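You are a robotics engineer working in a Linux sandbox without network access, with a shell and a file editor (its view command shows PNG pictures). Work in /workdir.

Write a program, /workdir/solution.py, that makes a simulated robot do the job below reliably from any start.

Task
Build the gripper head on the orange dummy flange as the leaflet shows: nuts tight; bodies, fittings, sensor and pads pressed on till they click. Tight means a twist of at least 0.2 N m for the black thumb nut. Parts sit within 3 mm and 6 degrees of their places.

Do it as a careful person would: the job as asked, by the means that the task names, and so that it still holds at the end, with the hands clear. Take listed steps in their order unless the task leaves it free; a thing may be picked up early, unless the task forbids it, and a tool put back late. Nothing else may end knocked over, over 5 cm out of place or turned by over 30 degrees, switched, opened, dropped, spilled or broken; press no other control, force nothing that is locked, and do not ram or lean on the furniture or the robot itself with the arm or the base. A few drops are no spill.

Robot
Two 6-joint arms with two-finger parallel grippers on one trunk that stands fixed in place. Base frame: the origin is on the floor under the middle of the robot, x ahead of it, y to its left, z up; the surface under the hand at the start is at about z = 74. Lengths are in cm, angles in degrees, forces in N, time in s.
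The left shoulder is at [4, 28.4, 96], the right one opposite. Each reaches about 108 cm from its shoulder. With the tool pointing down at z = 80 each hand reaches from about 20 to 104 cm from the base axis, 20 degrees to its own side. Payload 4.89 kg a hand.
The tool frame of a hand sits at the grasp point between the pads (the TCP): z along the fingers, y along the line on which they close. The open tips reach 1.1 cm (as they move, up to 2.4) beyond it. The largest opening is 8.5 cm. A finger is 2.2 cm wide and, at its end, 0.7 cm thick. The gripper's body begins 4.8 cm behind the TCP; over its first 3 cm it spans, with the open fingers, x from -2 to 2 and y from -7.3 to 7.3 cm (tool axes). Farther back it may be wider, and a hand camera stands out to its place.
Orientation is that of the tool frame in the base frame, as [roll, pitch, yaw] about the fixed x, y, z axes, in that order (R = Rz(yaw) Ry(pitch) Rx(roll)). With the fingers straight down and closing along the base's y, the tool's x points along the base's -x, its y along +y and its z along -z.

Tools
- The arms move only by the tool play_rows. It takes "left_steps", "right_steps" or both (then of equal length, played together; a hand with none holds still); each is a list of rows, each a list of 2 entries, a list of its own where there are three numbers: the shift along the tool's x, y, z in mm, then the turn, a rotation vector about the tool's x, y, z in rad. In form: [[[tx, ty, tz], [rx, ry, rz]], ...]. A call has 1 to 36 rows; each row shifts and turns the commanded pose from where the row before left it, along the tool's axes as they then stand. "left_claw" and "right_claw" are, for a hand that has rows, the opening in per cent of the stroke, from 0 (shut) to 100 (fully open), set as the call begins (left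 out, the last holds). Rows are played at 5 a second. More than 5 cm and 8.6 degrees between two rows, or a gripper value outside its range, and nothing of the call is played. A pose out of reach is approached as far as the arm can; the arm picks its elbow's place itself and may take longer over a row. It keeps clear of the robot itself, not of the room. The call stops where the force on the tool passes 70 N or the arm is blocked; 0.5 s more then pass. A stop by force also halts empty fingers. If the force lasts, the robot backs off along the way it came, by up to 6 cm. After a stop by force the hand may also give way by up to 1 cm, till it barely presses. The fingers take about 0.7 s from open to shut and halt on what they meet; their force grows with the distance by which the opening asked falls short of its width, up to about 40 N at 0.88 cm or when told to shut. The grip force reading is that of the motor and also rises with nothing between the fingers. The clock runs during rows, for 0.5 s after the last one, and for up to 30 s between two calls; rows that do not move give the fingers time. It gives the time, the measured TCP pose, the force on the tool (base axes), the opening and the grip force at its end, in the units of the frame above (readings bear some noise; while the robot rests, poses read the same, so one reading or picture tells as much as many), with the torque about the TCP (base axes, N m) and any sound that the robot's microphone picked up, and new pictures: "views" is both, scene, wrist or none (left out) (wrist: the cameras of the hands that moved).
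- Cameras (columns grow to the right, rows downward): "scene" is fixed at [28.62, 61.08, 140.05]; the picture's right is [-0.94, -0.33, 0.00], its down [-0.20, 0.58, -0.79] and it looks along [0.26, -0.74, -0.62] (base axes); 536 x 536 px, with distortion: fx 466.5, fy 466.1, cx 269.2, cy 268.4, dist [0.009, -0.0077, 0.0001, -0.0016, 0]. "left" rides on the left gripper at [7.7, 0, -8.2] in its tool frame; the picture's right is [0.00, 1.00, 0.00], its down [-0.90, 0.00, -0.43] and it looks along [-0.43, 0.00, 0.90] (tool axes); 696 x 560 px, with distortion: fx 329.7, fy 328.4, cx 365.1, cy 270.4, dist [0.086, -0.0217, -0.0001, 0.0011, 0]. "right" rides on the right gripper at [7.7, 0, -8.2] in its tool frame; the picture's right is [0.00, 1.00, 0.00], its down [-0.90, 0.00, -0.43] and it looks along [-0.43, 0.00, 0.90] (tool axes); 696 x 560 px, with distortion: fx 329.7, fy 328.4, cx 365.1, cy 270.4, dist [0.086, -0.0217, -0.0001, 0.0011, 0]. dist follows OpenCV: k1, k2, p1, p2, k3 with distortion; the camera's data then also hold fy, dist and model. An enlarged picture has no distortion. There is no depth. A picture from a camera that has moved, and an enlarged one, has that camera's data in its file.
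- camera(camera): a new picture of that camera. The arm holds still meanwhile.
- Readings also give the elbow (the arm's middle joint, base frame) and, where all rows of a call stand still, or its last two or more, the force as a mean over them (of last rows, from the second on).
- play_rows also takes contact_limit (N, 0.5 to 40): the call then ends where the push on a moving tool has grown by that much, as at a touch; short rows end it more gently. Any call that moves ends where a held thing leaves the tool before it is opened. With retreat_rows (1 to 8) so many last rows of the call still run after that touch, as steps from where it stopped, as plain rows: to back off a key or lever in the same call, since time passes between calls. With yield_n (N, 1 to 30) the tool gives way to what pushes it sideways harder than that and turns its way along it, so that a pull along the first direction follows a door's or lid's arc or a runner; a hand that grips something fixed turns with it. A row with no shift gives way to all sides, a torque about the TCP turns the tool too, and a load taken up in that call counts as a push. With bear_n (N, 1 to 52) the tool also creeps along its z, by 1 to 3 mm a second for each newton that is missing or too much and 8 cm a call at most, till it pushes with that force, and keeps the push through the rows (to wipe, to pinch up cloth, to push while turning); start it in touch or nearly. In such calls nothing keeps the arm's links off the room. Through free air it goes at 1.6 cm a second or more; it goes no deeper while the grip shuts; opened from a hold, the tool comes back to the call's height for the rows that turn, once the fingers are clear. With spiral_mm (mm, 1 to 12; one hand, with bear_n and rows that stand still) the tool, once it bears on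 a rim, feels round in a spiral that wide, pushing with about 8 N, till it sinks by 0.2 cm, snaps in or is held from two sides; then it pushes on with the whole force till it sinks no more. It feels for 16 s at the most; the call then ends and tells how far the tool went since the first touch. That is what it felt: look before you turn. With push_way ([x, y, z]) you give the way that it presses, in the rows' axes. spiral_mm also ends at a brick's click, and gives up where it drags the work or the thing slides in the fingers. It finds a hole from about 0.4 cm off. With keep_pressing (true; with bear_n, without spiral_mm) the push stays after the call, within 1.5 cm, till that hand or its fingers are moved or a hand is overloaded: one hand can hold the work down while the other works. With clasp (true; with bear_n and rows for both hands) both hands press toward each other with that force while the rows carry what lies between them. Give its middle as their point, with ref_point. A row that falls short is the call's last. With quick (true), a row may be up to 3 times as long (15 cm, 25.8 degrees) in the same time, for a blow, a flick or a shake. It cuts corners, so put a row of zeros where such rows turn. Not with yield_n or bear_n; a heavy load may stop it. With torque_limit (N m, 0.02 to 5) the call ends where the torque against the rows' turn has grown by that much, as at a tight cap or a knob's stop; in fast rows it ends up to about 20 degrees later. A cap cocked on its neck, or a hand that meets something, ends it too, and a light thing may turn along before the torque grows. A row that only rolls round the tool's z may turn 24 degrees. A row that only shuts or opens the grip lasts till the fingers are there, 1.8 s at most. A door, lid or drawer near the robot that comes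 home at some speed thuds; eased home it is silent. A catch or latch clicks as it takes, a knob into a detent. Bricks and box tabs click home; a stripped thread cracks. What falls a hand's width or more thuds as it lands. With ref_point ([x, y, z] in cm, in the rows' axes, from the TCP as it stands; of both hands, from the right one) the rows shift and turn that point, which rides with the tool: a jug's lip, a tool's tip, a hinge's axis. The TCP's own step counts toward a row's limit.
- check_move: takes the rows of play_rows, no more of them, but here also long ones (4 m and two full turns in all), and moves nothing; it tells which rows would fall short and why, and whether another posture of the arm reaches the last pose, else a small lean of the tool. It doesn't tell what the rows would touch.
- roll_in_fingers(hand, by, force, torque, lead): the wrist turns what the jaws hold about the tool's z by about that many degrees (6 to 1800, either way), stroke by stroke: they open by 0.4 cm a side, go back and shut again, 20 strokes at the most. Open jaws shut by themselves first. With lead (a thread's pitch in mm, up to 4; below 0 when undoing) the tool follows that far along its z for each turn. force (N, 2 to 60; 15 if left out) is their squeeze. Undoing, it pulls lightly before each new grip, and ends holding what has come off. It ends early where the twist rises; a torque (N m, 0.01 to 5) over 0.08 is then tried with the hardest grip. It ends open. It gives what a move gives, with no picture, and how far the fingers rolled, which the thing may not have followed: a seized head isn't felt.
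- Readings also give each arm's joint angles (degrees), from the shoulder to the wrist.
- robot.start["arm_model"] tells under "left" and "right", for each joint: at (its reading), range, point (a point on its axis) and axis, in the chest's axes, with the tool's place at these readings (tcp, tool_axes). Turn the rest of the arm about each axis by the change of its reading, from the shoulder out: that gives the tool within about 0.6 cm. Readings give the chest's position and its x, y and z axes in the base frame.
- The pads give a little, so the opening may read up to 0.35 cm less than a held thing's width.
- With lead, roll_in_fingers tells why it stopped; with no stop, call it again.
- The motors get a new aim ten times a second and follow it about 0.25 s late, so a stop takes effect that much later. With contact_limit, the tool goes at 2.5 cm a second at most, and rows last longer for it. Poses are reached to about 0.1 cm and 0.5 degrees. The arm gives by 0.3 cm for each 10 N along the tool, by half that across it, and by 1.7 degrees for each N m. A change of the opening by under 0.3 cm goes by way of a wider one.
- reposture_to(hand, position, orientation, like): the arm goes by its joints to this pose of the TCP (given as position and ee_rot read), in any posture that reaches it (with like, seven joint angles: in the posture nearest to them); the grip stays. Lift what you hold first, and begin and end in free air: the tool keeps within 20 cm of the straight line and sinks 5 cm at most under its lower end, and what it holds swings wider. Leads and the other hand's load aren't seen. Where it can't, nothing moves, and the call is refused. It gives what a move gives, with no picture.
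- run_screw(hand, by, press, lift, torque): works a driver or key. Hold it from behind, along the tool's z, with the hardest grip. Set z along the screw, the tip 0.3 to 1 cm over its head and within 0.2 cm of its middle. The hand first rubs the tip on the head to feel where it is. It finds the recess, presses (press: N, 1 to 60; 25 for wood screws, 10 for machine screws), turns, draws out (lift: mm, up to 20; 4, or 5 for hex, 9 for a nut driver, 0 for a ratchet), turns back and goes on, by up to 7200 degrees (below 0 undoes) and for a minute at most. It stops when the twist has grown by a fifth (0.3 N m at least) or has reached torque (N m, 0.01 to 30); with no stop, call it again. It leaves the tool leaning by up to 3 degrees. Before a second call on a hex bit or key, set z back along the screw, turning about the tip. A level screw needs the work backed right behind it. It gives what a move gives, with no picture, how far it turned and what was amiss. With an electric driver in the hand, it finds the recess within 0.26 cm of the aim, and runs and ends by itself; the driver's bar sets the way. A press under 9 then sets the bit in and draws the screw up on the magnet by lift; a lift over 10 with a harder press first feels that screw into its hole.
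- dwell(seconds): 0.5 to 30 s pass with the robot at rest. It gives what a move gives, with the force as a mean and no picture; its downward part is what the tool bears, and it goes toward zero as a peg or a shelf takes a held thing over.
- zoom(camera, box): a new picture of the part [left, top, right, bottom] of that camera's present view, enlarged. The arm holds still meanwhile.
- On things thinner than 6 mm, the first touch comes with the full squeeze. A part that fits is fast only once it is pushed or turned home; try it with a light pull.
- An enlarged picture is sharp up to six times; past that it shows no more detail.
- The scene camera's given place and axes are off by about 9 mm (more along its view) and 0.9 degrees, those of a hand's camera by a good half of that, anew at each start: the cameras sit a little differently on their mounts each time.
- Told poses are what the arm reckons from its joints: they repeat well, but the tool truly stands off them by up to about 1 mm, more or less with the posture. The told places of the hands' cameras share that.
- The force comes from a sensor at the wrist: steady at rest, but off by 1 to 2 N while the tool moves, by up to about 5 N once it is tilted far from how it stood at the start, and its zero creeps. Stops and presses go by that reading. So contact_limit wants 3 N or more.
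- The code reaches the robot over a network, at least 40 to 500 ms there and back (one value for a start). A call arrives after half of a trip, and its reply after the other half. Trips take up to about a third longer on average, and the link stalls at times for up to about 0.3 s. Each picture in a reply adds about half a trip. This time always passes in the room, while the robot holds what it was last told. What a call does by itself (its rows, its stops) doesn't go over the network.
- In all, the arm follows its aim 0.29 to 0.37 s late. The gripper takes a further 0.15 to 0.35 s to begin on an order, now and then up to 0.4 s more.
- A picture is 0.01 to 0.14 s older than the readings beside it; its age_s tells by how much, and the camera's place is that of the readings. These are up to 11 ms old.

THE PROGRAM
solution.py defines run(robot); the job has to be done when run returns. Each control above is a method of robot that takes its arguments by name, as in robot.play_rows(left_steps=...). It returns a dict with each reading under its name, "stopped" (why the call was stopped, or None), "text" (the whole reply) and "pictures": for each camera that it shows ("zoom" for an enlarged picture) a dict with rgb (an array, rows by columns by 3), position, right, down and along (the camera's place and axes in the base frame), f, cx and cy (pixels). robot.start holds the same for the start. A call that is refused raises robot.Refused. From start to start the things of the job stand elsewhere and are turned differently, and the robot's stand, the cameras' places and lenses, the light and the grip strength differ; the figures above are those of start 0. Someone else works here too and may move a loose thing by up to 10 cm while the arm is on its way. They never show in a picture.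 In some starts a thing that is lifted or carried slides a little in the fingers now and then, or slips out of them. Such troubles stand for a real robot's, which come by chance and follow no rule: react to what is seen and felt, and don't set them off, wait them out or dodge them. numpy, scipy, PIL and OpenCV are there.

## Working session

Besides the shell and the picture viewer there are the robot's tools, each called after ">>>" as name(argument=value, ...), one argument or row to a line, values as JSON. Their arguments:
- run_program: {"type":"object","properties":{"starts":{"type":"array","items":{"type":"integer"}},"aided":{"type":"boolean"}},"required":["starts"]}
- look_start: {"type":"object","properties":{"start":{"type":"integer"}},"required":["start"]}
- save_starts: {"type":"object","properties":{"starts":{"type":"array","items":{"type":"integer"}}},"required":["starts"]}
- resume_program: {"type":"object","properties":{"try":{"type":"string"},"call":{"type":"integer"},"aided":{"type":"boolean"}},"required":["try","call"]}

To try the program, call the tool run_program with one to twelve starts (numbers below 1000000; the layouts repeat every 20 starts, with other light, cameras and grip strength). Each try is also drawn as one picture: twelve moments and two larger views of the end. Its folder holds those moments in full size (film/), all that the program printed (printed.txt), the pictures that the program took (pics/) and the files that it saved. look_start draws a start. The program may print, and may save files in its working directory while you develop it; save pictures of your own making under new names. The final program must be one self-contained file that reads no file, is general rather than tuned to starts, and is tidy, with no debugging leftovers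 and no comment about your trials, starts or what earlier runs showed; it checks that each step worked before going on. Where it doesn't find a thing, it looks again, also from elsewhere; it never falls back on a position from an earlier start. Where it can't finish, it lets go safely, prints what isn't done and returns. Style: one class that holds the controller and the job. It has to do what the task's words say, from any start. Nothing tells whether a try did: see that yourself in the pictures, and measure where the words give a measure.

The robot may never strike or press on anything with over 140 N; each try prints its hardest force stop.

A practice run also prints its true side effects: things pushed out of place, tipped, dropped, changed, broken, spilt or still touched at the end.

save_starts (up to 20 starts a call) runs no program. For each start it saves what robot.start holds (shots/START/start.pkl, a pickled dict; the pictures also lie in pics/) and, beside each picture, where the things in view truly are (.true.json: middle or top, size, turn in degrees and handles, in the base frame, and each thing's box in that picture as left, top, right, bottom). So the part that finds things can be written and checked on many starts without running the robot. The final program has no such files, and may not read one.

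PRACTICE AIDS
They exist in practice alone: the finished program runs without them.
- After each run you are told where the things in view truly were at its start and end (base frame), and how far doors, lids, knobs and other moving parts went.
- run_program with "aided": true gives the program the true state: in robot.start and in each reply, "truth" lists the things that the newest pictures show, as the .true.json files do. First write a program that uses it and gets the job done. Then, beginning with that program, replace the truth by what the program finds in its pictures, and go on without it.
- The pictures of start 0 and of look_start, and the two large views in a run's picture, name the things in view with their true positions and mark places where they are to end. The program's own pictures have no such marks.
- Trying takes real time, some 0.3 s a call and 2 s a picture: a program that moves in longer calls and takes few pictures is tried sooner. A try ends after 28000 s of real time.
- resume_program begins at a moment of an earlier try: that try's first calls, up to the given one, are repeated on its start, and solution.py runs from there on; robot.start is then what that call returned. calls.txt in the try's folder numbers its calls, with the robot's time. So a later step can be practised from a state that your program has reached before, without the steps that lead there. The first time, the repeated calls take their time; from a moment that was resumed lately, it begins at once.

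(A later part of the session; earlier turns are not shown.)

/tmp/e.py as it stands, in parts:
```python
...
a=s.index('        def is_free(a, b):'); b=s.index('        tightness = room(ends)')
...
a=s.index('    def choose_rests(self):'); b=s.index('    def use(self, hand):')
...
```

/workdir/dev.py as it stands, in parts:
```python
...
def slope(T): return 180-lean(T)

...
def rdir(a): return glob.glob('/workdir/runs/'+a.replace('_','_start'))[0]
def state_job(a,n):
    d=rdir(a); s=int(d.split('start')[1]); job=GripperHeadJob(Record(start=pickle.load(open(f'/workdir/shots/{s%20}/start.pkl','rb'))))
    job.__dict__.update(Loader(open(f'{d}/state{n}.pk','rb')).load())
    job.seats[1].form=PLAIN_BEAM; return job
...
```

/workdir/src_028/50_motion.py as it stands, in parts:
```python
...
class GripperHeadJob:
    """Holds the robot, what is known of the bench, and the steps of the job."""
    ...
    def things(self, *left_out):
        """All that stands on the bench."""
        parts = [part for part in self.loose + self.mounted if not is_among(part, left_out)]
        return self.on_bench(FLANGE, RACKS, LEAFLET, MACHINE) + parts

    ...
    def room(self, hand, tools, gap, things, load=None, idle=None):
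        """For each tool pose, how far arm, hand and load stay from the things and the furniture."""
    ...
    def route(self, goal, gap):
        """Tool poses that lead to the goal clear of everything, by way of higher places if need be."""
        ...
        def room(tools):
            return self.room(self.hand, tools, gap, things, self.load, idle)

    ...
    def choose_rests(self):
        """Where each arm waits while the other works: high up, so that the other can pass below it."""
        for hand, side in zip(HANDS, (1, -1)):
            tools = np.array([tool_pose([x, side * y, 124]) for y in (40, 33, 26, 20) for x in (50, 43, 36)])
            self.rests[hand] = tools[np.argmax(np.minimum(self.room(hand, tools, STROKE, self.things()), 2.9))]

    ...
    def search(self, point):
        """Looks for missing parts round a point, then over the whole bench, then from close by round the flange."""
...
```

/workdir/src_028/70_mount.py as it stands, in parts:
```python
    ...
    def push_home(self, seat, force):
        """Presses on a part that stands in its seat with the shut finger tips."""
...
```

>>> run_program(
  starts=[212,213,214,215,216,217,218,219,220,221,222,223],
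)

```text
start 212: the program ran to its end; ended at 1015 s after 421 calls; force stops 0; side effects: none; picture: runs/028_start212/film.png
truly, at the start (base frame, cm): brown adapter plate middle [47.0, -19.8, 74.6], turned -57.0 degrees; gripper beam middle [32.6, -23.8, 75.3], turned -91.0 degrees; steel jaw middle [55.2, -42.0, 76.5], turned -128.0 degrees; steel jaw middle [43.0, -45.2, 76.5], turned -175.0 degrees; steel jaw middle [41.2, -49.9, 76.5], turned 77.0 degrees; steel jaw middle [38.6, -54.2, 76.5], turned -57.0 degrees; black thumb nut middle [53.2, 2.0, 74.9], turned 22.0 degrees; black gripper body middle [45.6, 3.4, 75.7], turned 86.0 degrees; blue air fitting middle [46.3, -60.6, 76.1], turned -154.0 degrees; orange finger pad middle [46.8, -32.0, 75.3], turned -10.0 degrees; orange finger pad middle [38.0, -19.2, 75.3], turned 149.0 degrees; black thumb nut middle [67.2, -1.7, 74.9], turned 2.0 degrees; black gripper body middle [40.2, -7.3, 75.7], turned -137.0 degrees; blue air fitting middle [64.8, -31.2, 76.1], turned -77.0 degrees; orange finger pad middle [44.9, -27.6, 75.3], turned -175.0 degrees; orange finger pad middle [47.9, -37.5, 75.3], turned 1.0 degrees
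truly, at the end (base frame, cm): brown adapter plate middle [57.0, -21.9, 79.2], turned -90.0 degrees; gripper beam middle [57.1, -21.9, 80.7], turned -90.0 degrees; steel jaw middle [55.5, -34.1, 84.9], turned 90.0 degrees; steel jaw middle [58.8, -34.1, 84.9], turned 90.0 degrees; steel jaw middle [55.4, -9.7, 84.9], turned 91.0 degrees; steel jaw middle [58.6, -9.8, 84.9], turned 91.0 degrees; black thumb nut middle [57.0, -24.8, 81.7], turned -26.0 degrees; black gripper body middle [57.1, -34.1, 82.5], turned 90.0 degrees; blue air fitting middle [57.0, -14.5, 81.9], turned -44.0 degrees; orange finger pad middle [58.6, -9.8, 86.5], turned 91.0 degrees; orange finger pad middle [58.8, -34.1, 86.5], turned 90.0 degrees; black thumb nut middle [57.0, -19.2, 81.7], turned -21.0 degrees; black gripper body middle [57.0, -9.7, 82.5], turned -89.0 degrees; blue air fitting middle [57.1, -29.3, 81.9], turned -132.0 degrees; orange finger pad middle [55.5, -34.1, 86.5], turned -90.0 degrees; orange finger pad middle [55.4, -9.7, 86.5], turned 91.0 degrees

start 213: the program ran to its end; ended at 2048 s after 712 calls; force stops 0; side effects: none; picture: runs/028_start213/film.png
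truly, at the start (base frame, cm): brown adapter plate middle [49.2, 27.1, 74.6], turned -18.0 degrees; gripper beam middle [53.6, -10.8, 75.3], turned -90.0 degrees; steel jaw middle [66.4, -32.3, 76.5], turned -136.0 degrees; steel jaw middle [59.4, -5.5, 76.5], turned -67.0 degrees; steel jaw middle [48.0, -26.1, 76.5], turned 102.0 degrees; steel jaw middle [64.2, -49.7, 76.5], turned 44.0 degrees; black thumb nut middle [65.8, 16.0, 74.9], turned 164.0 degrees; black gripper body middle [46.8, -5.3, 75.7], turned -73.0 degrees; blue air fitting middle [49.4, -39.0, 76.1], turned 5.0 degrees; orange finger pad middle [55.2, -50.7, 75.3], turned -41.0 degrees; orange finger pad middle [54.2, -35.1, 75.3], turned 162.0 degrees; black thumb nut middle [72.9, -7.8, 74.9], turned -20.0 degrees; black gripper body middle [54.7, 15.2, 75.7], turned -31.0 degrees; blue air fitting middle [56.6, -43.5, 75.0], turned -90.0 degrees; orange finger pad middle [61.1, -15.8, 75.3], turned 10.0 degrees; orange finger pad middle [45.7, -15.8, 75.3], turned 97.0 degrees
truly, at the end (base frame, cm): brown adapter plate middle [67.0, -12.1, 79.2], turned 90.0 degrees; gripper beam middle [67.0, -12.0, 80.7], turned -90.0 degrees; steel jaw middle [65.2, -29.9, 74.8], turned -148.0 degrees; steel jaw middle [68.6, -24.2, 84.9], turned -90.0 degrees; steel jaw middle [65.5, -24.2, 84.9], turned 90.0 degrees; steel jaw middle [68.7, 0.1, 84.9], turned 90.0 degrees; black thumb nut middle [67.0, -14.8, 81.7], turned 130.0 degrees; black gripper body middle [67.0, -24.2, 82.5], turned -90.0 degrees; blue air fitting middle [67.0, -19.4, 81.9], turned 85.0 degrees; orange finger pad middle [55.2, -50.7, 75.3], turned -41.0 degrees; orange finger pad middle [54.2, -35.1, 75.3], turned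 162.0 degrees; black thumb nut middle [67.0, -9.2, 81.7], turned -26.0 degrees; black gripper body middle [67.0, 0.2, 82.5], turned -90.0 degrees; blue air fitting middle [67.0, -4.6, 81.9], turned 59.0 degrees; orange finger pad middle [61.1, -15.8, 75.3], turned 10.0 degrees; orange finger pad middle [45.7, -15.8, 75.3], turned 97.0 degrees
Stopped because the jaw could not be put on: it took too many steps.  Not mounted: jaw, pad, pad, pad, pad.

start 214: the program ran to its end; ended at 1199 s after 440 calls; force stops 0; side effects: none; picture: runs/028_start214/film.png
truly, at the start (base frame, cm): brown adapter plate middle [31.7, 18.1, 74.6], turned -177.0 degrees; gripper beam middle [32.9, -3.9, 75.3], turned -96.0 degrees; steel jaw middle [29.0, -33.0, 76.5], turned 156.0 degrees; steel jaw middle [32.5, -25.4, 76.5], turned -80.0 degrees; steel jaw middle [42.3, -22.9, 76.5], turned -111.0 degrees; steel jaw middle [31.4, -39.2, 76.5], turned -144.0 degrees; black thumb nut middle [26.1, 3.0, 74.9], turned -173.0 degrees; black gripper body middle [45.1, 23.6, 75.7], turned 62.0 degrees; blue air fitting middle [26.7, -28.5, 76.1], turned -93.0 degrees; orange finger pad middle [33.7, -30.8, 75.3], turned 146.0 degrees; orange finger pad middle [53.1, -20.0, 75.3], turned 92.0 degrees; black thumb nut middle [25.0, 12.3, 74.9], turned 110.0 degrees; black gripper body middle [43.7, 8.8, 75.7], turned -142.0 degrees; blue air fitting middle [27.1, -38.5, 76.1], turned 32.0 degrees; orange finger pad middle [54.0, -30.7, 75.3], turned -69.0 degrees; orange finger pad middle [43.4, -46.3, 75.3], turned 90.0 degrees
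truly, at the end (base frame, cm): brown adapter plate middle [46.9, -11.9, 79.2], turned 90.0 degrees; gripper beam middle [47.0, -12.0, 80.7], turned -90.0 degrees; steel jaw middle [48.6, -24.3, 84.9], turned 90.0 degrees; steel jaw middle [45.5, -24.3, 84.9], turned -90.0 degrees; steel jaw middle [45.3, 0.2, 84.9], turned -90.0 degrees; steel jaw middle [48.5, 0.2, 84.9], turned -90.0 degrees; black thumb nut middle [47.0, -14.8, 81.7], turned 87.0 degrees; black gripper body middle [46.9, 0.2, 82.5], turned 90.0 degrees; blue air fitting middle [47.0, -19.4, 81.9], turned -93.0 degrees; orange finger pad middle [48.6, -24.3, 86.5], turned 90.0 degrees; orange finger pad middle [45.3, 0.2, 86.5], turned 90.0 degrees; black thumb nut middle [47.0, -9.2, 81.7], turned 91.0 degrees; black gripper body middle [47.0, -24.2, 82.5], turned 90.0 degrees; blue air fitting middle [46.9, -4.6, 81.9], turned 12.0 degrees; orange finger pad middle [48.5, 0.2, 86.5], turned -90.0 degrees; orange finger pad middle [45.5, -24.3, 86.5], turned 91.0 degrees

start 215: the program ran to its end; ended at 959 s after 420 calls; force stops 0; side effects: none; picture: runs/028_start215/film.png
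truly, at the start (base frame, cm): brown adapter plate middle [51.6, 15.7, 74.6], turned -118.0 degrees; gripper beam middle [48.4, -11.7, 75.3], turned -89.0 degrees; steel jaw middle [54.3, -29.6, 76.5], turned 66.0 degrees; steel jaw middle [53.9, -11.8, 76.5], turned 53.0 degrees; steel jaw middle [45.6, -33.0, 76.5], turned 47.0 degrees; steel jaw middle [43.1, -25.4, 76.5], turned 93.0 degrees; black thumb nut middle [41.6, 3.8, 74.9], turned 144.0 degrees; black gripper body middle [55.1, -3.2, 75.7], turned 5.0 degrees; blue air fitting middle [50.5, -34.4, 76.1], turned -58.0 degrees; orange finger pad middle [72.4, -46.0, 75.3], turned -175.0 degrees; orange finger pad middle [50.6, -43.9, 75.3], turned 148.0 degrees; black thumb nut middle [35.9, 14.5, 74.8], turned -1.0 degrees; black gripper body middle [66.1, 13.5, 75.7], turned -161.0 degrees; blue air fitting middle [70.4, -39.1, 76.1], turned -150.0 degrees; orange finger pad middle [40.4, -47.0, 75.3], turned 144.0 degrees; orange finger pad middle [47.3, -48.5, 75.3], turned 139.0 degrees
truly, at the end (base frame, cm): brown adapter plate middle [62.0, -12.0, 79.2], turned 90.0 degrees; gripper beam middle [62.0, -12.0, 80.7], turned -90.0 degrees; steel jaw middle [60.4, -24.2, 84.9], turned 90.0 degrees; steel jaw middle [63.6, 0.1, 84.9], turned 90.0 degrees; steel jaw middle [60.5, 0.1, 84.9], turned 90.0 degrees; steel jaw middle [63.6, -24.3, 84.9], turned 90.0 degrees; black thumb nut middle [62.0, -14.8, 81.7], turned 95.0 degrees; black gripper body middle [62.1, 0.2, 82.5], turned 90.0 degrees; blue air fitting middle [62.0, -4.6, 81.9], turned 17.0 degrees; orange finger pad middle [60.5, 0.1, 86.5], turned -90.0 degrees; orange finger pad middle [63.6, -24.3, 86.5], turned 90.0 degrees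; black thumb nut middle [62.0, -9.2, 81.7], turned -52.0 degrees; black gripper body middle [61.9, -24.2, 82.5], turned 90.0 degrees; blue air fitting middle [61.9, -19.4, 81.9], turned -75.0 degrees; orange finger pad middle [60.4, -24.2, 86.5], turned 90.0 degrees; orange finger pad middle [63.6, 0.1, 86.5], turned 90.0 degrees

start 216: the program ran to its end; ended at 9212 s after 2377 calls; force stops 0; side effects: none; picture: runs/028_start216/film.png
truly, at the start (base frame, cm): brown adapter plate middle [77.5, 1.0, 74.6], turned 92.0 degrees; gripper beam middle [69.9, -15.9, 75.3], turned -95.0 degrees; steel jaw middle [77.9, -28.9, 76.5], turned 161.0 degrees; steel jaw middle [63.4, -28.6, 76.5], turned -159.0 degrees; steel jaw middle [94.5, -33.2, 76.5], turned 150.0 degrees; steel jaw middle [92.1, -52.2, 76.5], turned 32.0 degrees; black thumb nut middle [84.8, 19.6, 74.9], turned 44.0 degrees; black gripper body middle [64.3, 8.2, 75.7], turned 82.0 degrees; blue air fitting middle [87.4, -37.4, 76.1], turned -89.0 degrees; orange finger pad middle [75.4, -38.3, 75.3], turned -126.0 degrees; orange finger pad middle [68.0, -44.5, 75.3], turned 37.0 degrees; black thumb nut middle [89.9, 21.5, 74.9], turned 7.0 degrees; black gripper body middle [71.9, 12.5, 75.7], turned -177.0 degrees; blue air fitting middle [94.3, -21.8, 76.1], turned -43.0 degrees; orange finger pad middle [74.8, -49.7, 75.3], turned -165.0 degrees; orange finger pad middle [66.8, -40.0, 75.3], turned -100.0 degrees
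truly, at the end (base frame, cm): brown adapter plate middle [87.1, -12.0, 79.2], turned 90.0 degrees; gripper beam middle [87.0, -12.0, 80.7], turned -90.0 degrees; steel jaw middle [88.5, -24.2, 84.9], turned -90.0 degrees; steel jaw middle [85.4, -24.2, 84.9], turned -89.0 degrees; steel jaw middle [88.6, 0.2, 84.9], turned 90.0 degrees; steel jaw middle [85.4, 0.1, 84.9], turned 90.0 degrees; black thumb nut middle [87.0, -14.8, 81.7], turned 8.0 degrees; black gripper body middle [87.0, -24.2, 82.5], turned 90.0 degrees; blue air fitting middle [87.0, -19.4, 81.9], turned -27.0 degrees; orange finger pad middle [75.4, -38.3, 75.3], turned -126.0 degrees; orange finger pad middle [68.0, -44.5, 75.3], turned 37.0 degrees; black thumb nut middle [87.0, -9.2, 81.7], turned -75.0 degrees; black gripper body middle [87.0, 0.2, 82.5], turned -90.0 degrees; blue air fitting middle [87.0, -4.6, 81.9], turned 15.0 degrees; orange finger pad middle [74.8, -49.7, 75.3], turned -165.0 degrees; orange finger pad middle [66.8, -40.0, 75.3], turned -100.0 degrees
Stopped because the jaw could not be put on: there is no way to the part.  Not mounted: jaw, pad, pad, pad, pad.

start 217: the program ran to its end; ended at 1035 s after 455 calls; force stops 0; side effects: none; picture: runs/028_start217/film.png
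truly, at the start (base frame, cm): brown adapter plate middle [57.7, 2.6, 74.6], turned -38.0 degrees; gripper beam middle [50.3, -20.9, 75.3], turned -94.0 degrees; steel jaw middle [74.1, -31.8, 76.5], turned -137.0 degrees; steel jaw middle [43.5, -55.2, 76.5], turned 110.0 degrees; steel jaw middle [50.5, -43.5, 76.5], turned 141.0 degrees; steel jaw middle [74.1, -51.3, 76.5], turned -107.0 degrees; black thumb nut middle [74.0, -6.0, 74.9], turned 82.0 degrees; black gripper body middle [70.1, 9.4, 75.7], turned -37.0 degrees; blue air fitting middle [55.9, -51.8, 76.1], turned -79.0 degrees; orange finger pad middle [43.6, -31.0, 75.3], turned -114.0 degrees; orange finger pad middle [44.8, -17.8, 75.3], turned -118.0 degrees; black thumb nut middle [46.6, 3.6, 74.9], turned 144.0 degrees; black gripper body middle [56.1, 14.0, 75.7], turned 136.0 degrees; blue air fitting middle [52.8, -56.1, 76.1], turned -75.0 degrees; orange finger pad middle [59.2, -16.1, 75.3], turned 99.0 degrees; orange finger pad middle [57.6, -39.3, 75.3], turned 103.0 degrees
truly, at the end (base frame, cm): brown adapter plate middle [67.0, -22.0, 79.2], turned -90.0 degrees; gripper beam middle [67.0, -22.0, 80.7], turned -90.0 degrees; steel jaw middle [65.4, -9.9, 84.9], turned 91.0 degrees; steel jaw middle [68.6, -9.8, 84.9], turned -89.0 degrees; steel jaw middle [68.7, -34.2, 84.9], turned 90.0 degrees; steel jaw middle [65.5, -34.3, 84.9], turned -90.0 degrees; black thumb nut middle [67.0, -24.8, 81.7], turned 49.0 degrees; black gripper body middle [67.0, -9.8, 82.5], turned -90.0 degrees; blue air fitting middle [67.0, -14.6, 81.9], turned -1.0 degrees; orange finger pad middle [68.7, -34.2, 86.5], turned -90.0 degrees; orange finger pad middle [68.6, -9.8, 86.5], turned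 -89.0 degrees; black thumb nut middle [67.0, -19.2, 81.7], turned 109.0 degrees; black gripper body middle [67.0, -34.2, 82.5], turned 90.0 degrees; blue air fitting middle [67.0, -29.4, 81.9], turned -105.0 degrees; orange finger pad middle [65.4, -9.9, 86.5], turned 91.0 degrees; orange finger pad middle [65.5, -34.3, 86.5], turned 90.0 degrees

start 218: the program ran to its end; ended at 975 s after 407 calls; force stops 0; side effects: none; picture: runs/028_start218/film.png
truly, at the start (base frame, cm): brown adapter plate middle [78.4, 9.5, 74.6], turned -169.0 degrees; gripper beam middle [62.0, -18.4, 75.3], turned -89.0 degrees; steel jaw middle [55.0, -33.5, 76.5], turned -138.0 degrees; steel jaw middle [60.6, -45.6, 76.5], turned -134.0 degrees; steel jaw middle [70.0, -30.3, 76.5], turned -112.0 degrees; steel jaw middle [91.2, -53.5, 76.3], turned 28.0 degrees; black thumb nut middle [68.1, -5.6, 74.9], turned -29.0 degrees; black gripper body middle [69.5, -14.2, 75.7], turned -172.0 degrees; blue air fitting middle [64.2, -51.8, 76.1], turned 159.0 degrees; orange finger pad middle [86.7, -49.1, 75.3], turned 89.0 degrees; orange finger pad middle [65.5, -41.6, 75.3], turned 166.0 degrees; black thumb nut middle [83.3, -9.7, 74.9], turned 27.0 degrees; black gripper body middle [67.6, 23.4, 75.6], turned 10.0 degrees; blue air fitting middle [85.3, -43.4, 76.1], turned 6.0 degrees; orange finger pad middle [65.8, -45.5, 75.3], turned -58.0 degrees; orange finger pad middle [68.6, -54.5, 75.3], turned -44.0 degrees
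truly, at the end (base frame, cm): brown adapter plate middle [77.0, -17.1, 79.2], turned -90.0 degrees; gripper beam middle [77.1, -16.9, 80.7], turned -90.0 degrees; steel jaw middle [78.6, -4.7, 84.9], turned -90.0 degrees; steel jaw middle [75.5, -29.2, 84.9], turned -90.0 degrees; steel jaw middle [78.7, -29.1, 84.9], turned -89.0 degrees; steel jaw middle [75.4, -4.8, 84.9], turned 90.0 degrees; black thumb nut middle [77.0, -19.8, 81.7], turned -64.0 degrees; black gripper body middle [77.1, -29.1, 82.5], turned 90.0 degrees; blue air fitting middle [77.0, -9.5, 81.9], turned -118.0 degrees; orange finger pad middle [78.6, -4.7, 86.5], turned -91.0 degrees; orange finger pad middle [78.7, -29.1, 86.5], turned 90.0 degrees; black thumb nut middle [77.0, -14.2, 81.7], turned 21.0 degrees; black gripper body middle [77.0, -4.7, 82.5], turned 90.0 degrees; blue air fitting middle [77.1, -24.3, 81.9], turned 75.0 degrees; orange finger pad middle [75.5, -29.2, 86.5], turned -90.0 degrees; orange finger pad middle [75.4, -4.8, 86.5], turned 90.0 degrees

start 219: the program ran to its end; ended at 1028 s after 425 calls; force stops 0; side effects: none; picture: runs/028_start219/film.png
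truly, at the start (base frame, cm): brown adapter plate middle [45.1, 14.5, 74.6], turned 48.0 degrees; gripper beam middle [41.5, -11.7, 75.3], turned 68.0 degrees; steel jaw middle [68.8, -29.6, 76.5], turned -89.0 degrees; steel jaw middle [49.2, -51.9, 76.5], turned -29.0 degrees; steel jaw middle [41.7, -35.2, 76.5], turned 73.0 degrees; steel jaw middle [49.2, -33.9, 76.5], turned -168.0 degrees; black thumb nut middle [69.4, -11.6, 74.9], turned -14.0 degrees; black gripper body middle [64.9, 3.8, 75.7], turned -71.0 degrees; blue air fitting middle [41.8, -43.1, 76.1], turned -160.0 degrees; orange finger pad middle [51.9, -19.6, 75.3], turned 127.0 degrees; orange finger pad middle [51.8, -13.0, 75.3], turned 143.0 degrees; black thumb nut middle [52.6, -5.1, 74.9], turned -76.0 degrees; black gripper body middle [60.4, 15.5, 75.7], turned 158.0 degrees; blue air fitting middle [54.2, -33.8, 76.1], turned -136.0 degrees; orange finger pad middle [79.2, -48.5, 75.1], turned -18.0 degrees; orange finger pad middle [42.2, -50.1, 75.3], turned 154.0 degrees
truly, at the end (base frame, cm): brown adapter plate middle [62.0, -17.0, 79.2], turned -90.0 degrees; gripper beam middle [62.0, -17.0, 80.7], turned 90.0 degrees; steel jaw middle [63.6, -29.2, 84.9], turned -90.0 degrees; steel jaw middle [60.4, -29.2, 84.9], turned -90.0 degrees; steel jaw middle [60.4, -4.8, 84.9], turned 90.0 degrees; steel jaw middle [63.6, -4.8, 84.9], turned -90.0 degrees; black thumb nut middle [62.0, -19.8, 81.7], turned -33.0 degrees; black gripper body middle [62.0, -4.8, 82.5], turned -90.0 degrees; blue air fitting middle [62.0, -9.6, 81.9], turned -78.0 degrees; orange finger pad middle [63.6, -29.2, 86.5], turned 90.0 degrees; orange finger pad middle [60.4, -29.2, 86.5], turned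 90.0 degrees; black thumb nut middle [62.0, -14.2, 81.7], turned -99.0 degrees; black gripper body middle [62.0, -29.2, 82.5], turned 90.0 degrees; blue air fitting middle [62.0, -24.4, 81.9], turned -71.0 degrees; orange finger pad middle [60.4, -4.8, 86.5], turned -90.0 degrees; orange finger pad middle [63.6, -4.8, 86.5], turned -90.0 degrees

start 220: the program ran to its end; ended at 1123 s after 426 calls; force stops 0; side effects: none; picture: runs/028_start220/film.png
truly, at the start (base frame, cm): brown adapter plate middle [62.3, 13.3, 74.6], turned -90.0 degrees; gripper beam middle [43.6, -7.2, 75.3], turned 70.0 degrees; steel jaw middle [49.9, -42.2, 76.5], turned -103.0 degrees; steel jaw middle [42.7, -31.4, 76.5], turned -115.0 degrees; steel jaw middle [54.8, -18.3, 76.5], turned -74.0 degrees; steel jaw middle [47.7, -30.4, 76.5], turned 169.0 degrees; black thumb nut middle [39.7, 19.2, 74.9], turned 64.0 degrees; black gripper body middle [49.6, 17.4, 75.7], turned -6.0 degrees; blue air fitting middle [84.5, -43.5, 75.9], turned -142.0 degrees; orange finger pad middle [69.3, -9.0, 75.3], turned 48.0 degrees; orange finger pad middle [52.1, -24.6, 75.3], turned 15.0 degrees; black thumb nut middle [55.1, 3.6, 74.9], turned 54.0 degrees; black gripper body middle [77.7, 14.6, 75.5], turned -171.0 degrees; blue air fitting middle [77.5, -40.2, 75.9], turned 85.0 degrees; orange finger pad middle [46.8, -49.3, 75.3], turned 66.0 degrees; orange finger pad middle [70.7, -40.4, 75.3], turned 41.0 degrees
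truly, at the end (base frame, cm): brown adapter plate middle [62.0, -12.1, 79.2], turned -90.0 degrees; gripper beam middle [62.1, -12.0, 80.7], turned 90.0 degrees; steel jaw middle [63.6, 0.3, 84.9], turned 90.0 degrees; steel jaw middle [60.5, -24.2, 84.9], turned -90.0 degrees; steel jaw middle [63.7, -24.2, 84.9], turned -90.0 degrees; steel jaw middle [60.4, 0.2, 84.9], turned -89.0 degrees; black thumb nut middle [62.0, -14.8, 81.7], turned 13.0 degrees; black gripper body middle [62.1, -24.2, 82.5], turned -90.0 degrees; blue air fitting middle [62.0, -4.6, 81.9], turned -66.0 degrees; orange finger pad middle [63.6, 0.3, 86.5], turned 90.0 degrees; orange finger pad middle [60.5, -24.2, 86.5], turned 91.0 degrees; black thumb nut middle [62.0, -9.2, 81.7], turned 35.0 degrees; black gripper body middle [62.0, 0.2, 82.5], turned -89.0 degrees; blue air fitting middle [62.1, -19.4, 81.9], turned 108.0 degrees; orange finger pad middle [60.4, 0.2, 86.5], turned 91.0 degrees; orange finger pad middle [63.7, -24.2, 86.5], turned 90.0 degrees

start 221: the program ran to its end; ended at 979 s after 418 calls; force stops 0; side effects: none; picture: runs/028_start221/film.png
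truly, at the start (base frame, cm): brown adapter plate middle [69.6, 15.7, 74.6], turned -89.0 degrees; gripper beam middle [56.1, -12.1, 75.3], turned -91.0 degrees; steel jaw middle [53.6, -40.5, 76.5], turned 26.0 degrees; steel jaw middle [62.7, -48.9, 76.5], turned -45.0 degrees; steel jaw middle [52.3, -30.8, 76.5], turned -124.0 degrees; steel jaw middle [61.9, -17.7, 76.5], turned 77.0 degrees; black thumb nut middle [61.9, 9.4, 74.9], turned 151.0 degrees; black gripper body middle [51.8, 13.0, 75.7], turned 164.0 degrees; blue air fitting middle [51.8, -46.6, 76.1], turned 34.0 degrees; orange finger pad middle [64.6, -1.6, 75.3], turned 100.0 degrees; orange finger pad middle [66.6, -6.5, 75.3], turned -110.0 degrees; black thumb nut middle [58.5, 20.6, 74.9], turned -117.0 degrees; black gripper body middle [48.9, -6.6, 75.7], turned -158.0 degrees; blue air fitting middle [52.9, -54.5, 75.9], turned -53.0 degrees; orange finger pad middle [63.5, -29.4, 75.3], turned 63.0 degrees; orange finger pad middle [46.3, -37.7, 75.2], turned 1.0 degrees
truly, at the end (base frame, cm): brown adapter plate middle [72.0, -12.0, 79.2], turned -90.0 degrees; gripper beam middle [72.0, -12.0, 80.7], turned -90.0 degrees; steel jaw middle [73.7, 0.2, 84.9], turned 89.0 degrees; steel jaw middle [70.5, 0.2, 84.9], turned 90.0 degrees; steel jaw middle [70.3, -24.2, 84.9], turned -91.0 degrees; steel jaw middle [73.6, -24.2, 84.9], turned 89.0 degrees; black thumb nut middle [72.0, -14.8, 81.7], turned 119.0 degrees; black gripper body middle [71.9, -24.2, 82.5], turned 89.0 degrees; blue air fitting middle [72.0, -19.4, 81.9], turned 52.0 degrees; orange finger pad middle [73.7, 0.2, 86.5], turned 89.0 degrees; orange finger pad middle [70.5, 0.2, 86.5], turned -90.0 degrees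; black thumb nut middle [72.0, -9.2, 81.7], turned -168.0 degrees; black gripper body middle [72.1, 0.2, 82.5], turned -90.0 degrees; blue air fitting middle [72.1, -4.6, 81.9], turned 60.0 degrees; orange finger pad middle [73.6, -24.2, 86.5], turned 89.0 degrees; orange finger pad middle [70.3, -24.2, 86.5], turned 89.0 degrees

start 222: the program ran to its end; ended at 1006 s after 459 calls; force stops 0; side effects: none; picture: runs/028_start222/film.png
truly, at the start (base frame, cm): brown adapter plate middle [68.2, 10.2, 74.4], turned 169.0 degrees; gripper beam middle [27.1, -5.8, 75.3], turned -94.0 degrees; steel jaw middle [35.1, -21.5, 76.5], turned 171.0 degrees; steel jaw middle [55.2, -43.7, 76.5], turned 17.0 degrees; steel jaw middle [42.3, -50.7, 76.5], turned -87.0 degrees; steel jaw middle [54.7, -32.7, 76.5], turned 44.0 degrees; black thumb nut middle [40.5, -13.2, 74.9], turned 46.0 degrees; black gripper body middle [58.2, 12.1, 75.7], turned -132.0 degrees; blue air fitting middle [26.3, -30.7, 76.1], turned -147.0 degrees; orange finger pad middle [53.8, -50.4, 75.3], turned 47.0 degrees; orange finger pad middle [32.9, -25.8, 75.3], turned -83.0 degrees; black thumb nut middle [54.8, -7.2, 74.9], turned -127.0 degrees; black gripper body middle [35.3, 2.2, 75.7], turned -45.0 degrees; blue air fitting middle [33.2, -11.6, 76.1], turned -171.0 degrees; orange finger pad middle [29.6, -36.4, 75.3], turned 161.0 degrees; orange finger pad middle [38.0, -27.4, 75.3], turned -13.0 degrees
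truly, at the end (base frame, cm): brown adapter plate middle [47.0, -12.0, 79.2], turned -90.0 degrees; gripper beam middle [47.0, -11.9, 80.7], turned -90.0 degrees; steel jaw middle [45.5, -24.2, 84.9], turned -90.0 degrees; steel jaw middle [48.6, 0.2, 84.9], turned 90.0 degrees; steel jaw middle [45.4, 0.3, 84.9], turned 91.0 degrees; steel jaw middle [48.7, -24.1, 84.9], turned 90.0 degrees; black thumb nut middle [47.0, -9.2, 81.7], turned 41.0 degrees; black gripper body middle [47.0, 0.3, 82.5], turned -90.0 degrees; blue air fitting middle [47.0, -4.5, 81.9], turned -135.0 degrees; orange finger pad middle [45.4, 0.3, 86.5], turned 91.0 degrees; orange finger pad middle [45.5, -24.2, 86.5], turned -90.0 degrees; black thumb nut middle [47.0, -14.8, 81.7], turned -148.0 degrees; black gripper body middle [47.1, -24.1, 82.5], turned -90.0 degrees; blue air fitting middle [47.1, -19.3, 81.9], turned -135.0 degrees; orange finger pad middle [48.7, -24.1, 86.5], turned -90.0 degrees; orange finger pad middle [48.6, 0.2, 86.5], turned -90.0 degrees

start 223: the program ran to its end; ended at 1077 s after 440 calls; force stops 0; side effects: none; picture: runs/028_start223/film.png
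truly, at the start (base frame, cm): brown adapter plate middle [88.5, 14.3, 74.4], turned -41.0 degrees; gripper beam middle [55.5, -11.6, 75.3], turned -82.0 degrees; steel jaw middle [46.9, -31.0, 76.5], turned -6.0 degrees; steel jaw middle [75.8, -20.7, 76.5], turned -57.0 degrees; steel jaw middle [74.0, -28.2, 76.5], turned 113.0 degrees; steel jaw middle [74.9, -36.1, 76.5], turned -75.0 degrees; black thumb nut middle [63.4, 10.6, 74.9], turned 140.0 degrees; black gripper body middle [49.8, 11.8, 75.7], turned -156.0 degrees; blue air fitting middle [45.8, -22.5, 76.1], turned -61.0 degrees; orange finger pad middle [51.5, -43.7, 75.3], turned 55.0 degrees; orange finger pad middle [74.0, -47.3, 75.3], turned 14.0 degrees; black thumb nut middle [69.3, 16.4, 74.9], turned 19.0 degrees; black gripper body middle [52.6, 32.8, 75.5], turned 38.0 degrees; blue air fitting middle [60.7, -52.8, 76.1], turned 67.0 degrees; orange finger pad middle [66.6, -33.8, 75.3], turned -48.0 degrees; orange finger pad middle [42.3, -32.8, 75.3], turned -48.0 degrees
truly, at the end (base frame, cm): brown adapter plate middle [67.1, -12.0, 79.2], turned -90.0 degrees; gripper beam middle [67.0, -12.0, 80.7], turned -90.0 degrees; steel jaw middle [68.7, -24.2, 84.9], turned 91.0 degrees; steel jaw middle [68.5, 0.3, 84.9], turned 90.0 degrees; steel jaw middle [65.4, 0.2, 84.9], turned -89.0 degrees; steel jaw middle [65.5, -24.2, 84.9], turned -89.0 degrees; black thumb nut middle [67.0, -14.8, 81.7], turned 104.0 degrees; black gripper body middle [67.1, -24.2, 82.5], turned 90.0 degrees; blue air fitting middle [67.1, -19.4, 81.9], turned -7.0 degrees; orange finger pad middle [68.7, -24.2, 86.5], turned 91.0 degrees; orange finger pad middle [65.4, 0.2, 86.5], turned 91.0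 degrees; black thumb nut middle [67.0, -9.2, 81.7], turned -18.0 degrees; black gripper body middle [66.9, 0.2, 82.5], turned 91.0 degrees; blue air fitting middle [67.0, -4.6, 81.9], turned 177.0 degrees; orange finger pad middle [68.5, 0.3, 86.5], turned -90.0 degrees; orange finger pad middle [65.5, -24.2, 86.5], turned -89.0 degrees
```

```bash
cd /workdir; ls -la --time-style=full-iso runs/028_start*/film.png | cut -c40-; ls runs/028_start216 runs/028_start216/pics | head -20; ls runs/028_start216/pics | wc -l;  ls runs/028_start213/pics | wc -l; ls runs/028_start216/pics | tail -4; cat runs/028_start216/pics/004_zoom.json
```

```text
1-01 00:00:00.000000000 +0000 runs/028_start212/film.png
1-01 00:00:00.000000000 +0000 runs/028_start213/film.png
1-01 00:00:00.000000000 +0000 runs/028_start214/film.png
1-01 00:00:00.000000000 +0000 runs/028_start215/film.png
1-01 00:00:00.000000000 +0000 runs/028_start216/film.png
1-01 00:00:00.000000000 +0000 runs/028_start217/film.png
1-01 00:00:00.000000000 +0000 runs/028_start218/film.png
1-01 00:00:00.000000000 +0000 runs/028_start219/film.png
1-01 00:00:00.000000000 +0000 runs/028_start220/film.png
1-01 00:00:00.000000000 +0000 runs/028_start221/film.png
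1-01 00:00:00.000000000 +0000 runs/028_start222/film.png
1-01 00:00:00.000000000 +0000 runs/028_start223/film.png
runs/028_start216:
calls.txt
film
film.png
pics
printed.txt
solution.py

runs/028_start216/pics:
000_left.json
000_left.png
000_right.json
000_right.png
000_scene.json
000_scene.png
004_zoom.json
004_zoom.png
006_zoom.json
006_zoom.png
009_zoom.json
1988
430
995_zoom.json
995_zoom.png
997_zoom.json
997_zoom.png
{"position": [86.92, -7.27, 104.74], "right": [0.9662, 0.2576, -0.0012], "down": [0.2329, -0.8716, 0.4314], "along": [0.1101, -0.4171, -0.9021], "f": 518.9, "cx": 348.6, "cy": 408.7, "age_s": 0.115}
```

View /workdir/runs/028_start216/film.png

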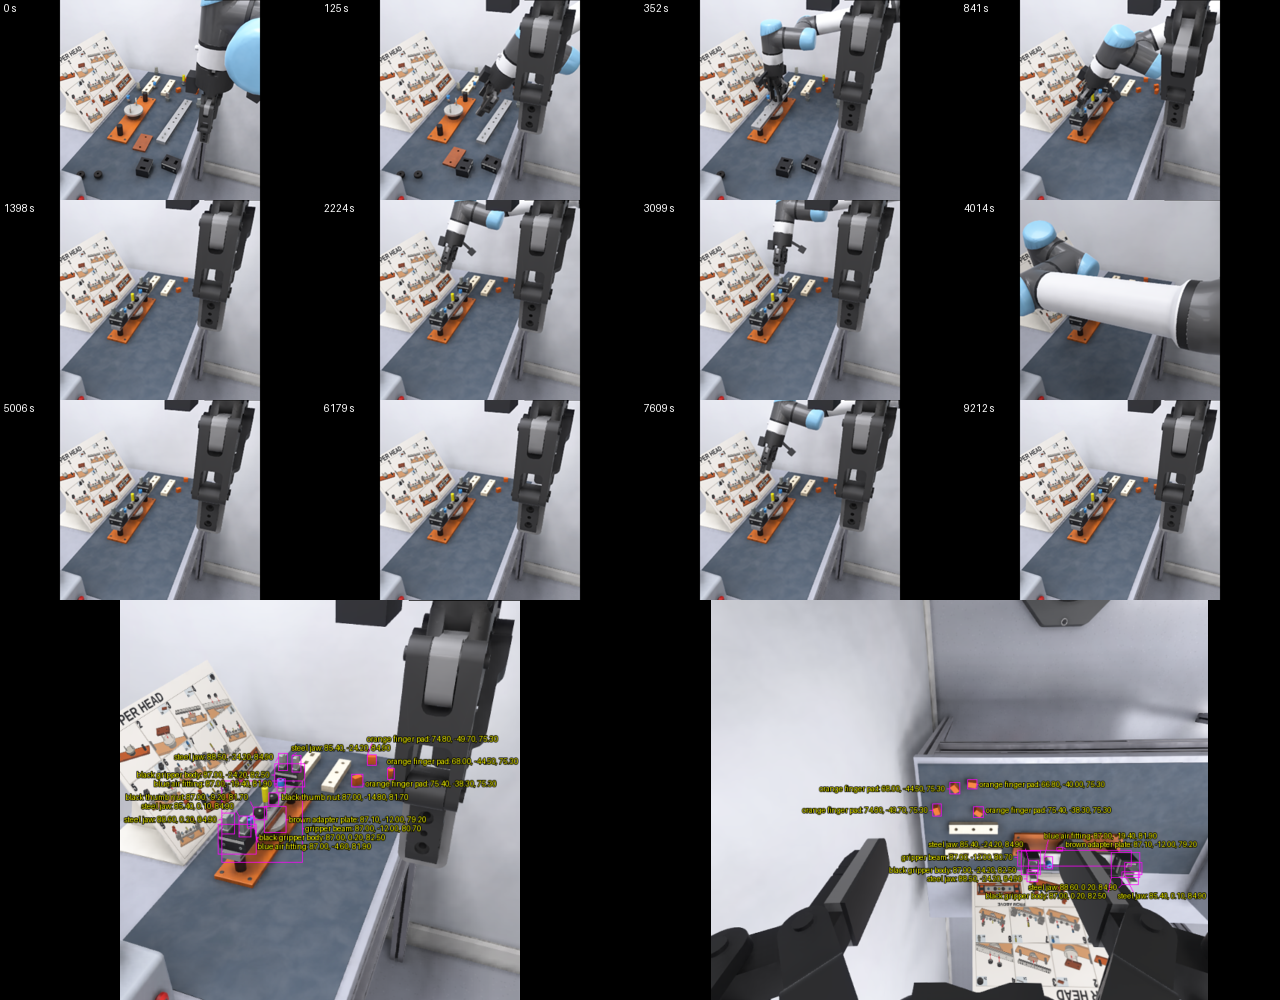

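```bash
cd /workdir; cat mont.py; cat > t_pics.py <<'E'
import sys,glob,json,cv2,numpy as np,os
d=glob.glob('runs/'+sys.argv[1].replace('_','_start'))[0]; a,b=int(sys.argv[2]),int(sys.argv[3]); W=int(sys.argv[4]) if len(sys.argv)>4 else 200
fs=sorted((int(os.path.basename(f).split('_')[0]),f) for f in glob.glob(d+'/pics/*_zoom.png'))
calls=[l.split() for l in open(d+'/calls.txt')]; zs=[c for c in calls if c[-1]=='zoom']
ims=[]
for k,((n,f),c) in enumerate(zip(fs,zs)):
    if a<=k<b:
        j=json.load(open(f[:-3]+'json')); im=cv2.resize(cv2.imread(f),(W,W),interpolation=cv2.INTER_AREA)
        cv2.putText(im,f'{k} c{c[0]} {float(c[1]):.0f}s',(2,12),0,.42,(0,0,255),1); cv2.putText(im,str(np.round(j['position']).astype(int).tolist()),(2,W-4),0,.42,(0,0,255),1); ims.append(im)
C=1600//W
while len(ims)%C: ims.append(ims[0]*0)
cv2.imwrite('v/a.png',np.vstack([np.hstack(ims[i:i+C]) for i in range(0,len(ims),C)]))
E
python t_pics.py 028_216 62 110
```

```text
import sys,cv2,numpy as np
def mont(ims,cols,scale=1.0):
    h=max(i.shape[0] for i in ims); w=max(i.shape[1] for i in ims)
    rows=(len(ims)+cols-1)//cols
    M=np.zeros((rows*h,cols*w,3),np.uint8)
    for k,i in enumerate(ims):
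        if i.ndim==2: i=cv2.cvtColor(i,cv2.COLOR_GRAY2BGR)
        M[(k//cols)*h:(k//cols)*h+i.shape[0],(k%cols)*w:(k%cols)*w+i.shape[1]]=i
    if scale!=1: M=cv2.resize(M,None,fx=scale,fy=scale,interpolation=cv2.INTER_AREA if scale<1 else cv2.INTER_CUBIC)
    return M
if __name__=='__main__':
    out,cols,scale=sys.argv[1],int(sys.argv[2]),float(sys.argv[3])
    cv2.imwrite(out,mont([cv2.imread(f) for f in sys.argv[4:]],cols,scale))
```

View /workdir/v/a.png

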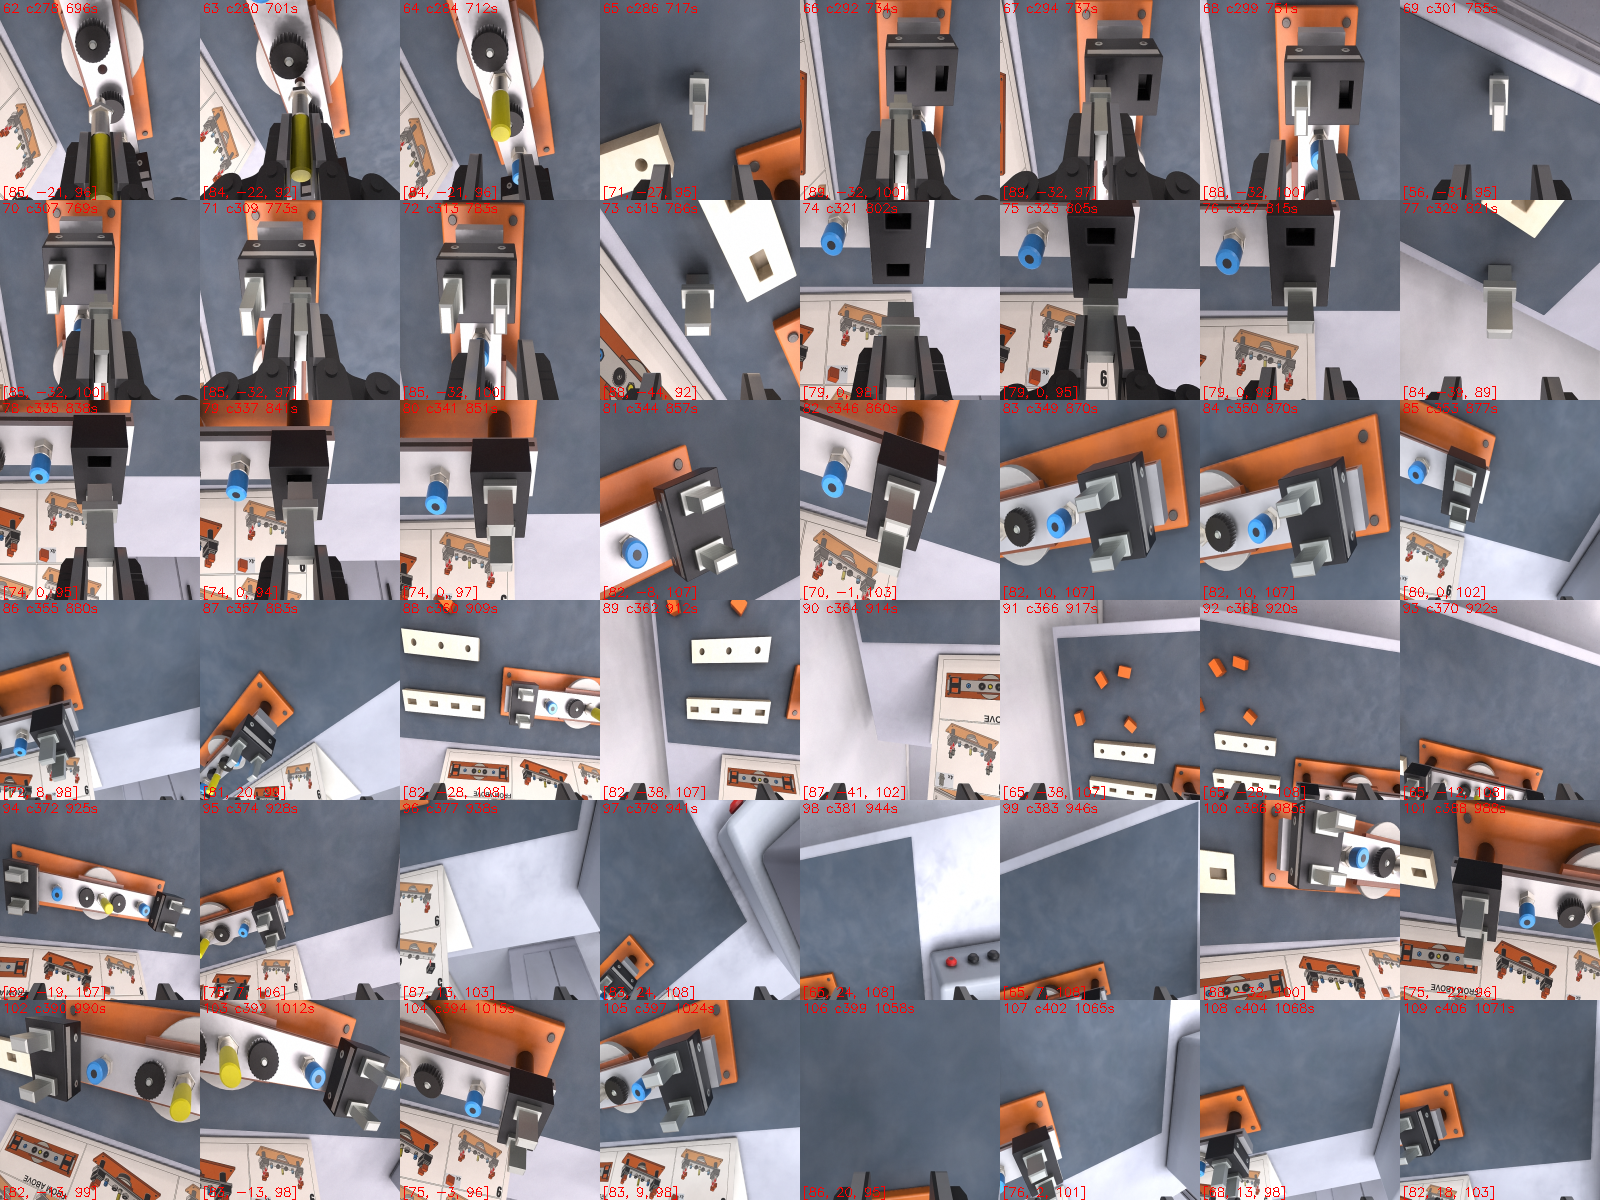

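```bash
cd /workdir; cat > t_ph.py <<'E'
from dev import *
for a in sys.argv[1:]:
    n=min(int(re.search(r'state(\d+)',f)[1]) for f in glob.glob(rdir(a)+'/state*.pk')); job=state_job(a,n); lf=job.leaflet; job.leaflet=None; job.rests={}; job.choose_rests(); job.leaflet=lf; job.loose=[]
    out=[]
    for seat in job.seats:
        job.commanded=dict(job.rests); job.hand='right'
        job.travel=lambda goal,gap=None,settle=1: job.route(goal,max(gap or 0,3)) is not None
        job.glide=lambda *a,**k: True; job.play=lambda *a,**k: ''
        rd=GripperHeadJob.reach_down; got=[]
        job.reach_down=lambda *x: (got.append(rd(job,*x)),got[-1])[1]
        try: job.push_home(seat,6); out.append(f'{seat.kind} {job.hand[0]}{slope(got[0]):.0f}/{job.room(job.hand,got[0][None],0,job.things(seat))[0]:.1f}')
        except Setback as e: out.append(seat.kind+' FAIL')
        job.mounted.append(seat)
    print(a,job.bench[:2,3].round(),' | '.join(out))
E
OMP_NUM_THREADS=1 python t_ph.py 019_136 021_158 023_142; python t_pics.py 028_213 64 120
```

```text
019_136 [ 87. -12.] plate r0/0.7 | beam r0/1.0 | nut r0/-0.0 | nut r0/-0.0 | body r0/2.1 | body r8/2.0 | fitting r0/1.6 | fitting r0/1.6 | sensor r0/3.0 | jaw r0/3.0 | jaw r0/1.4 | jaw r8/3.0 | jaw FAIL | pad r8/0.5 | pad r8/0.5 | pad r8/0.5 | pad r16/0.6
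021_158 [ 77. -17.] plate r0/0.6 | beam r0/0.9 | nut r8/-0.0 | nut r8/-0.0 | body r0/2.1 | body r0/2.1 | fitting r0/1.6 | fitting r0/1.6 | sensor r0/3.0 | jaw r0/3.0 | jaw r0/1.4 | jaw r0/3.0 | jaw r0/1.4 | pad r8/0.5 | pad r8/0.5 | pad r8/0.5 | pad r8/0.5
023_142 [ 47. -12.] plate r0/0.7 | beam r0/1.0 | nut r8/-0.0 | nut r8/-0.0 | body r0/2.1 | body r0/2.1 | fitting r0/1.6 | fitting r0/1.6 | sensor r0/3.0 | jaw r0/3.0 | jaw r0/1.4 | jaw r0/3.0 | jaw r0/1.4 | pad r8/0.5 | pad r8/0.5 | pad r8/0.5 | pad r8/0.5
```

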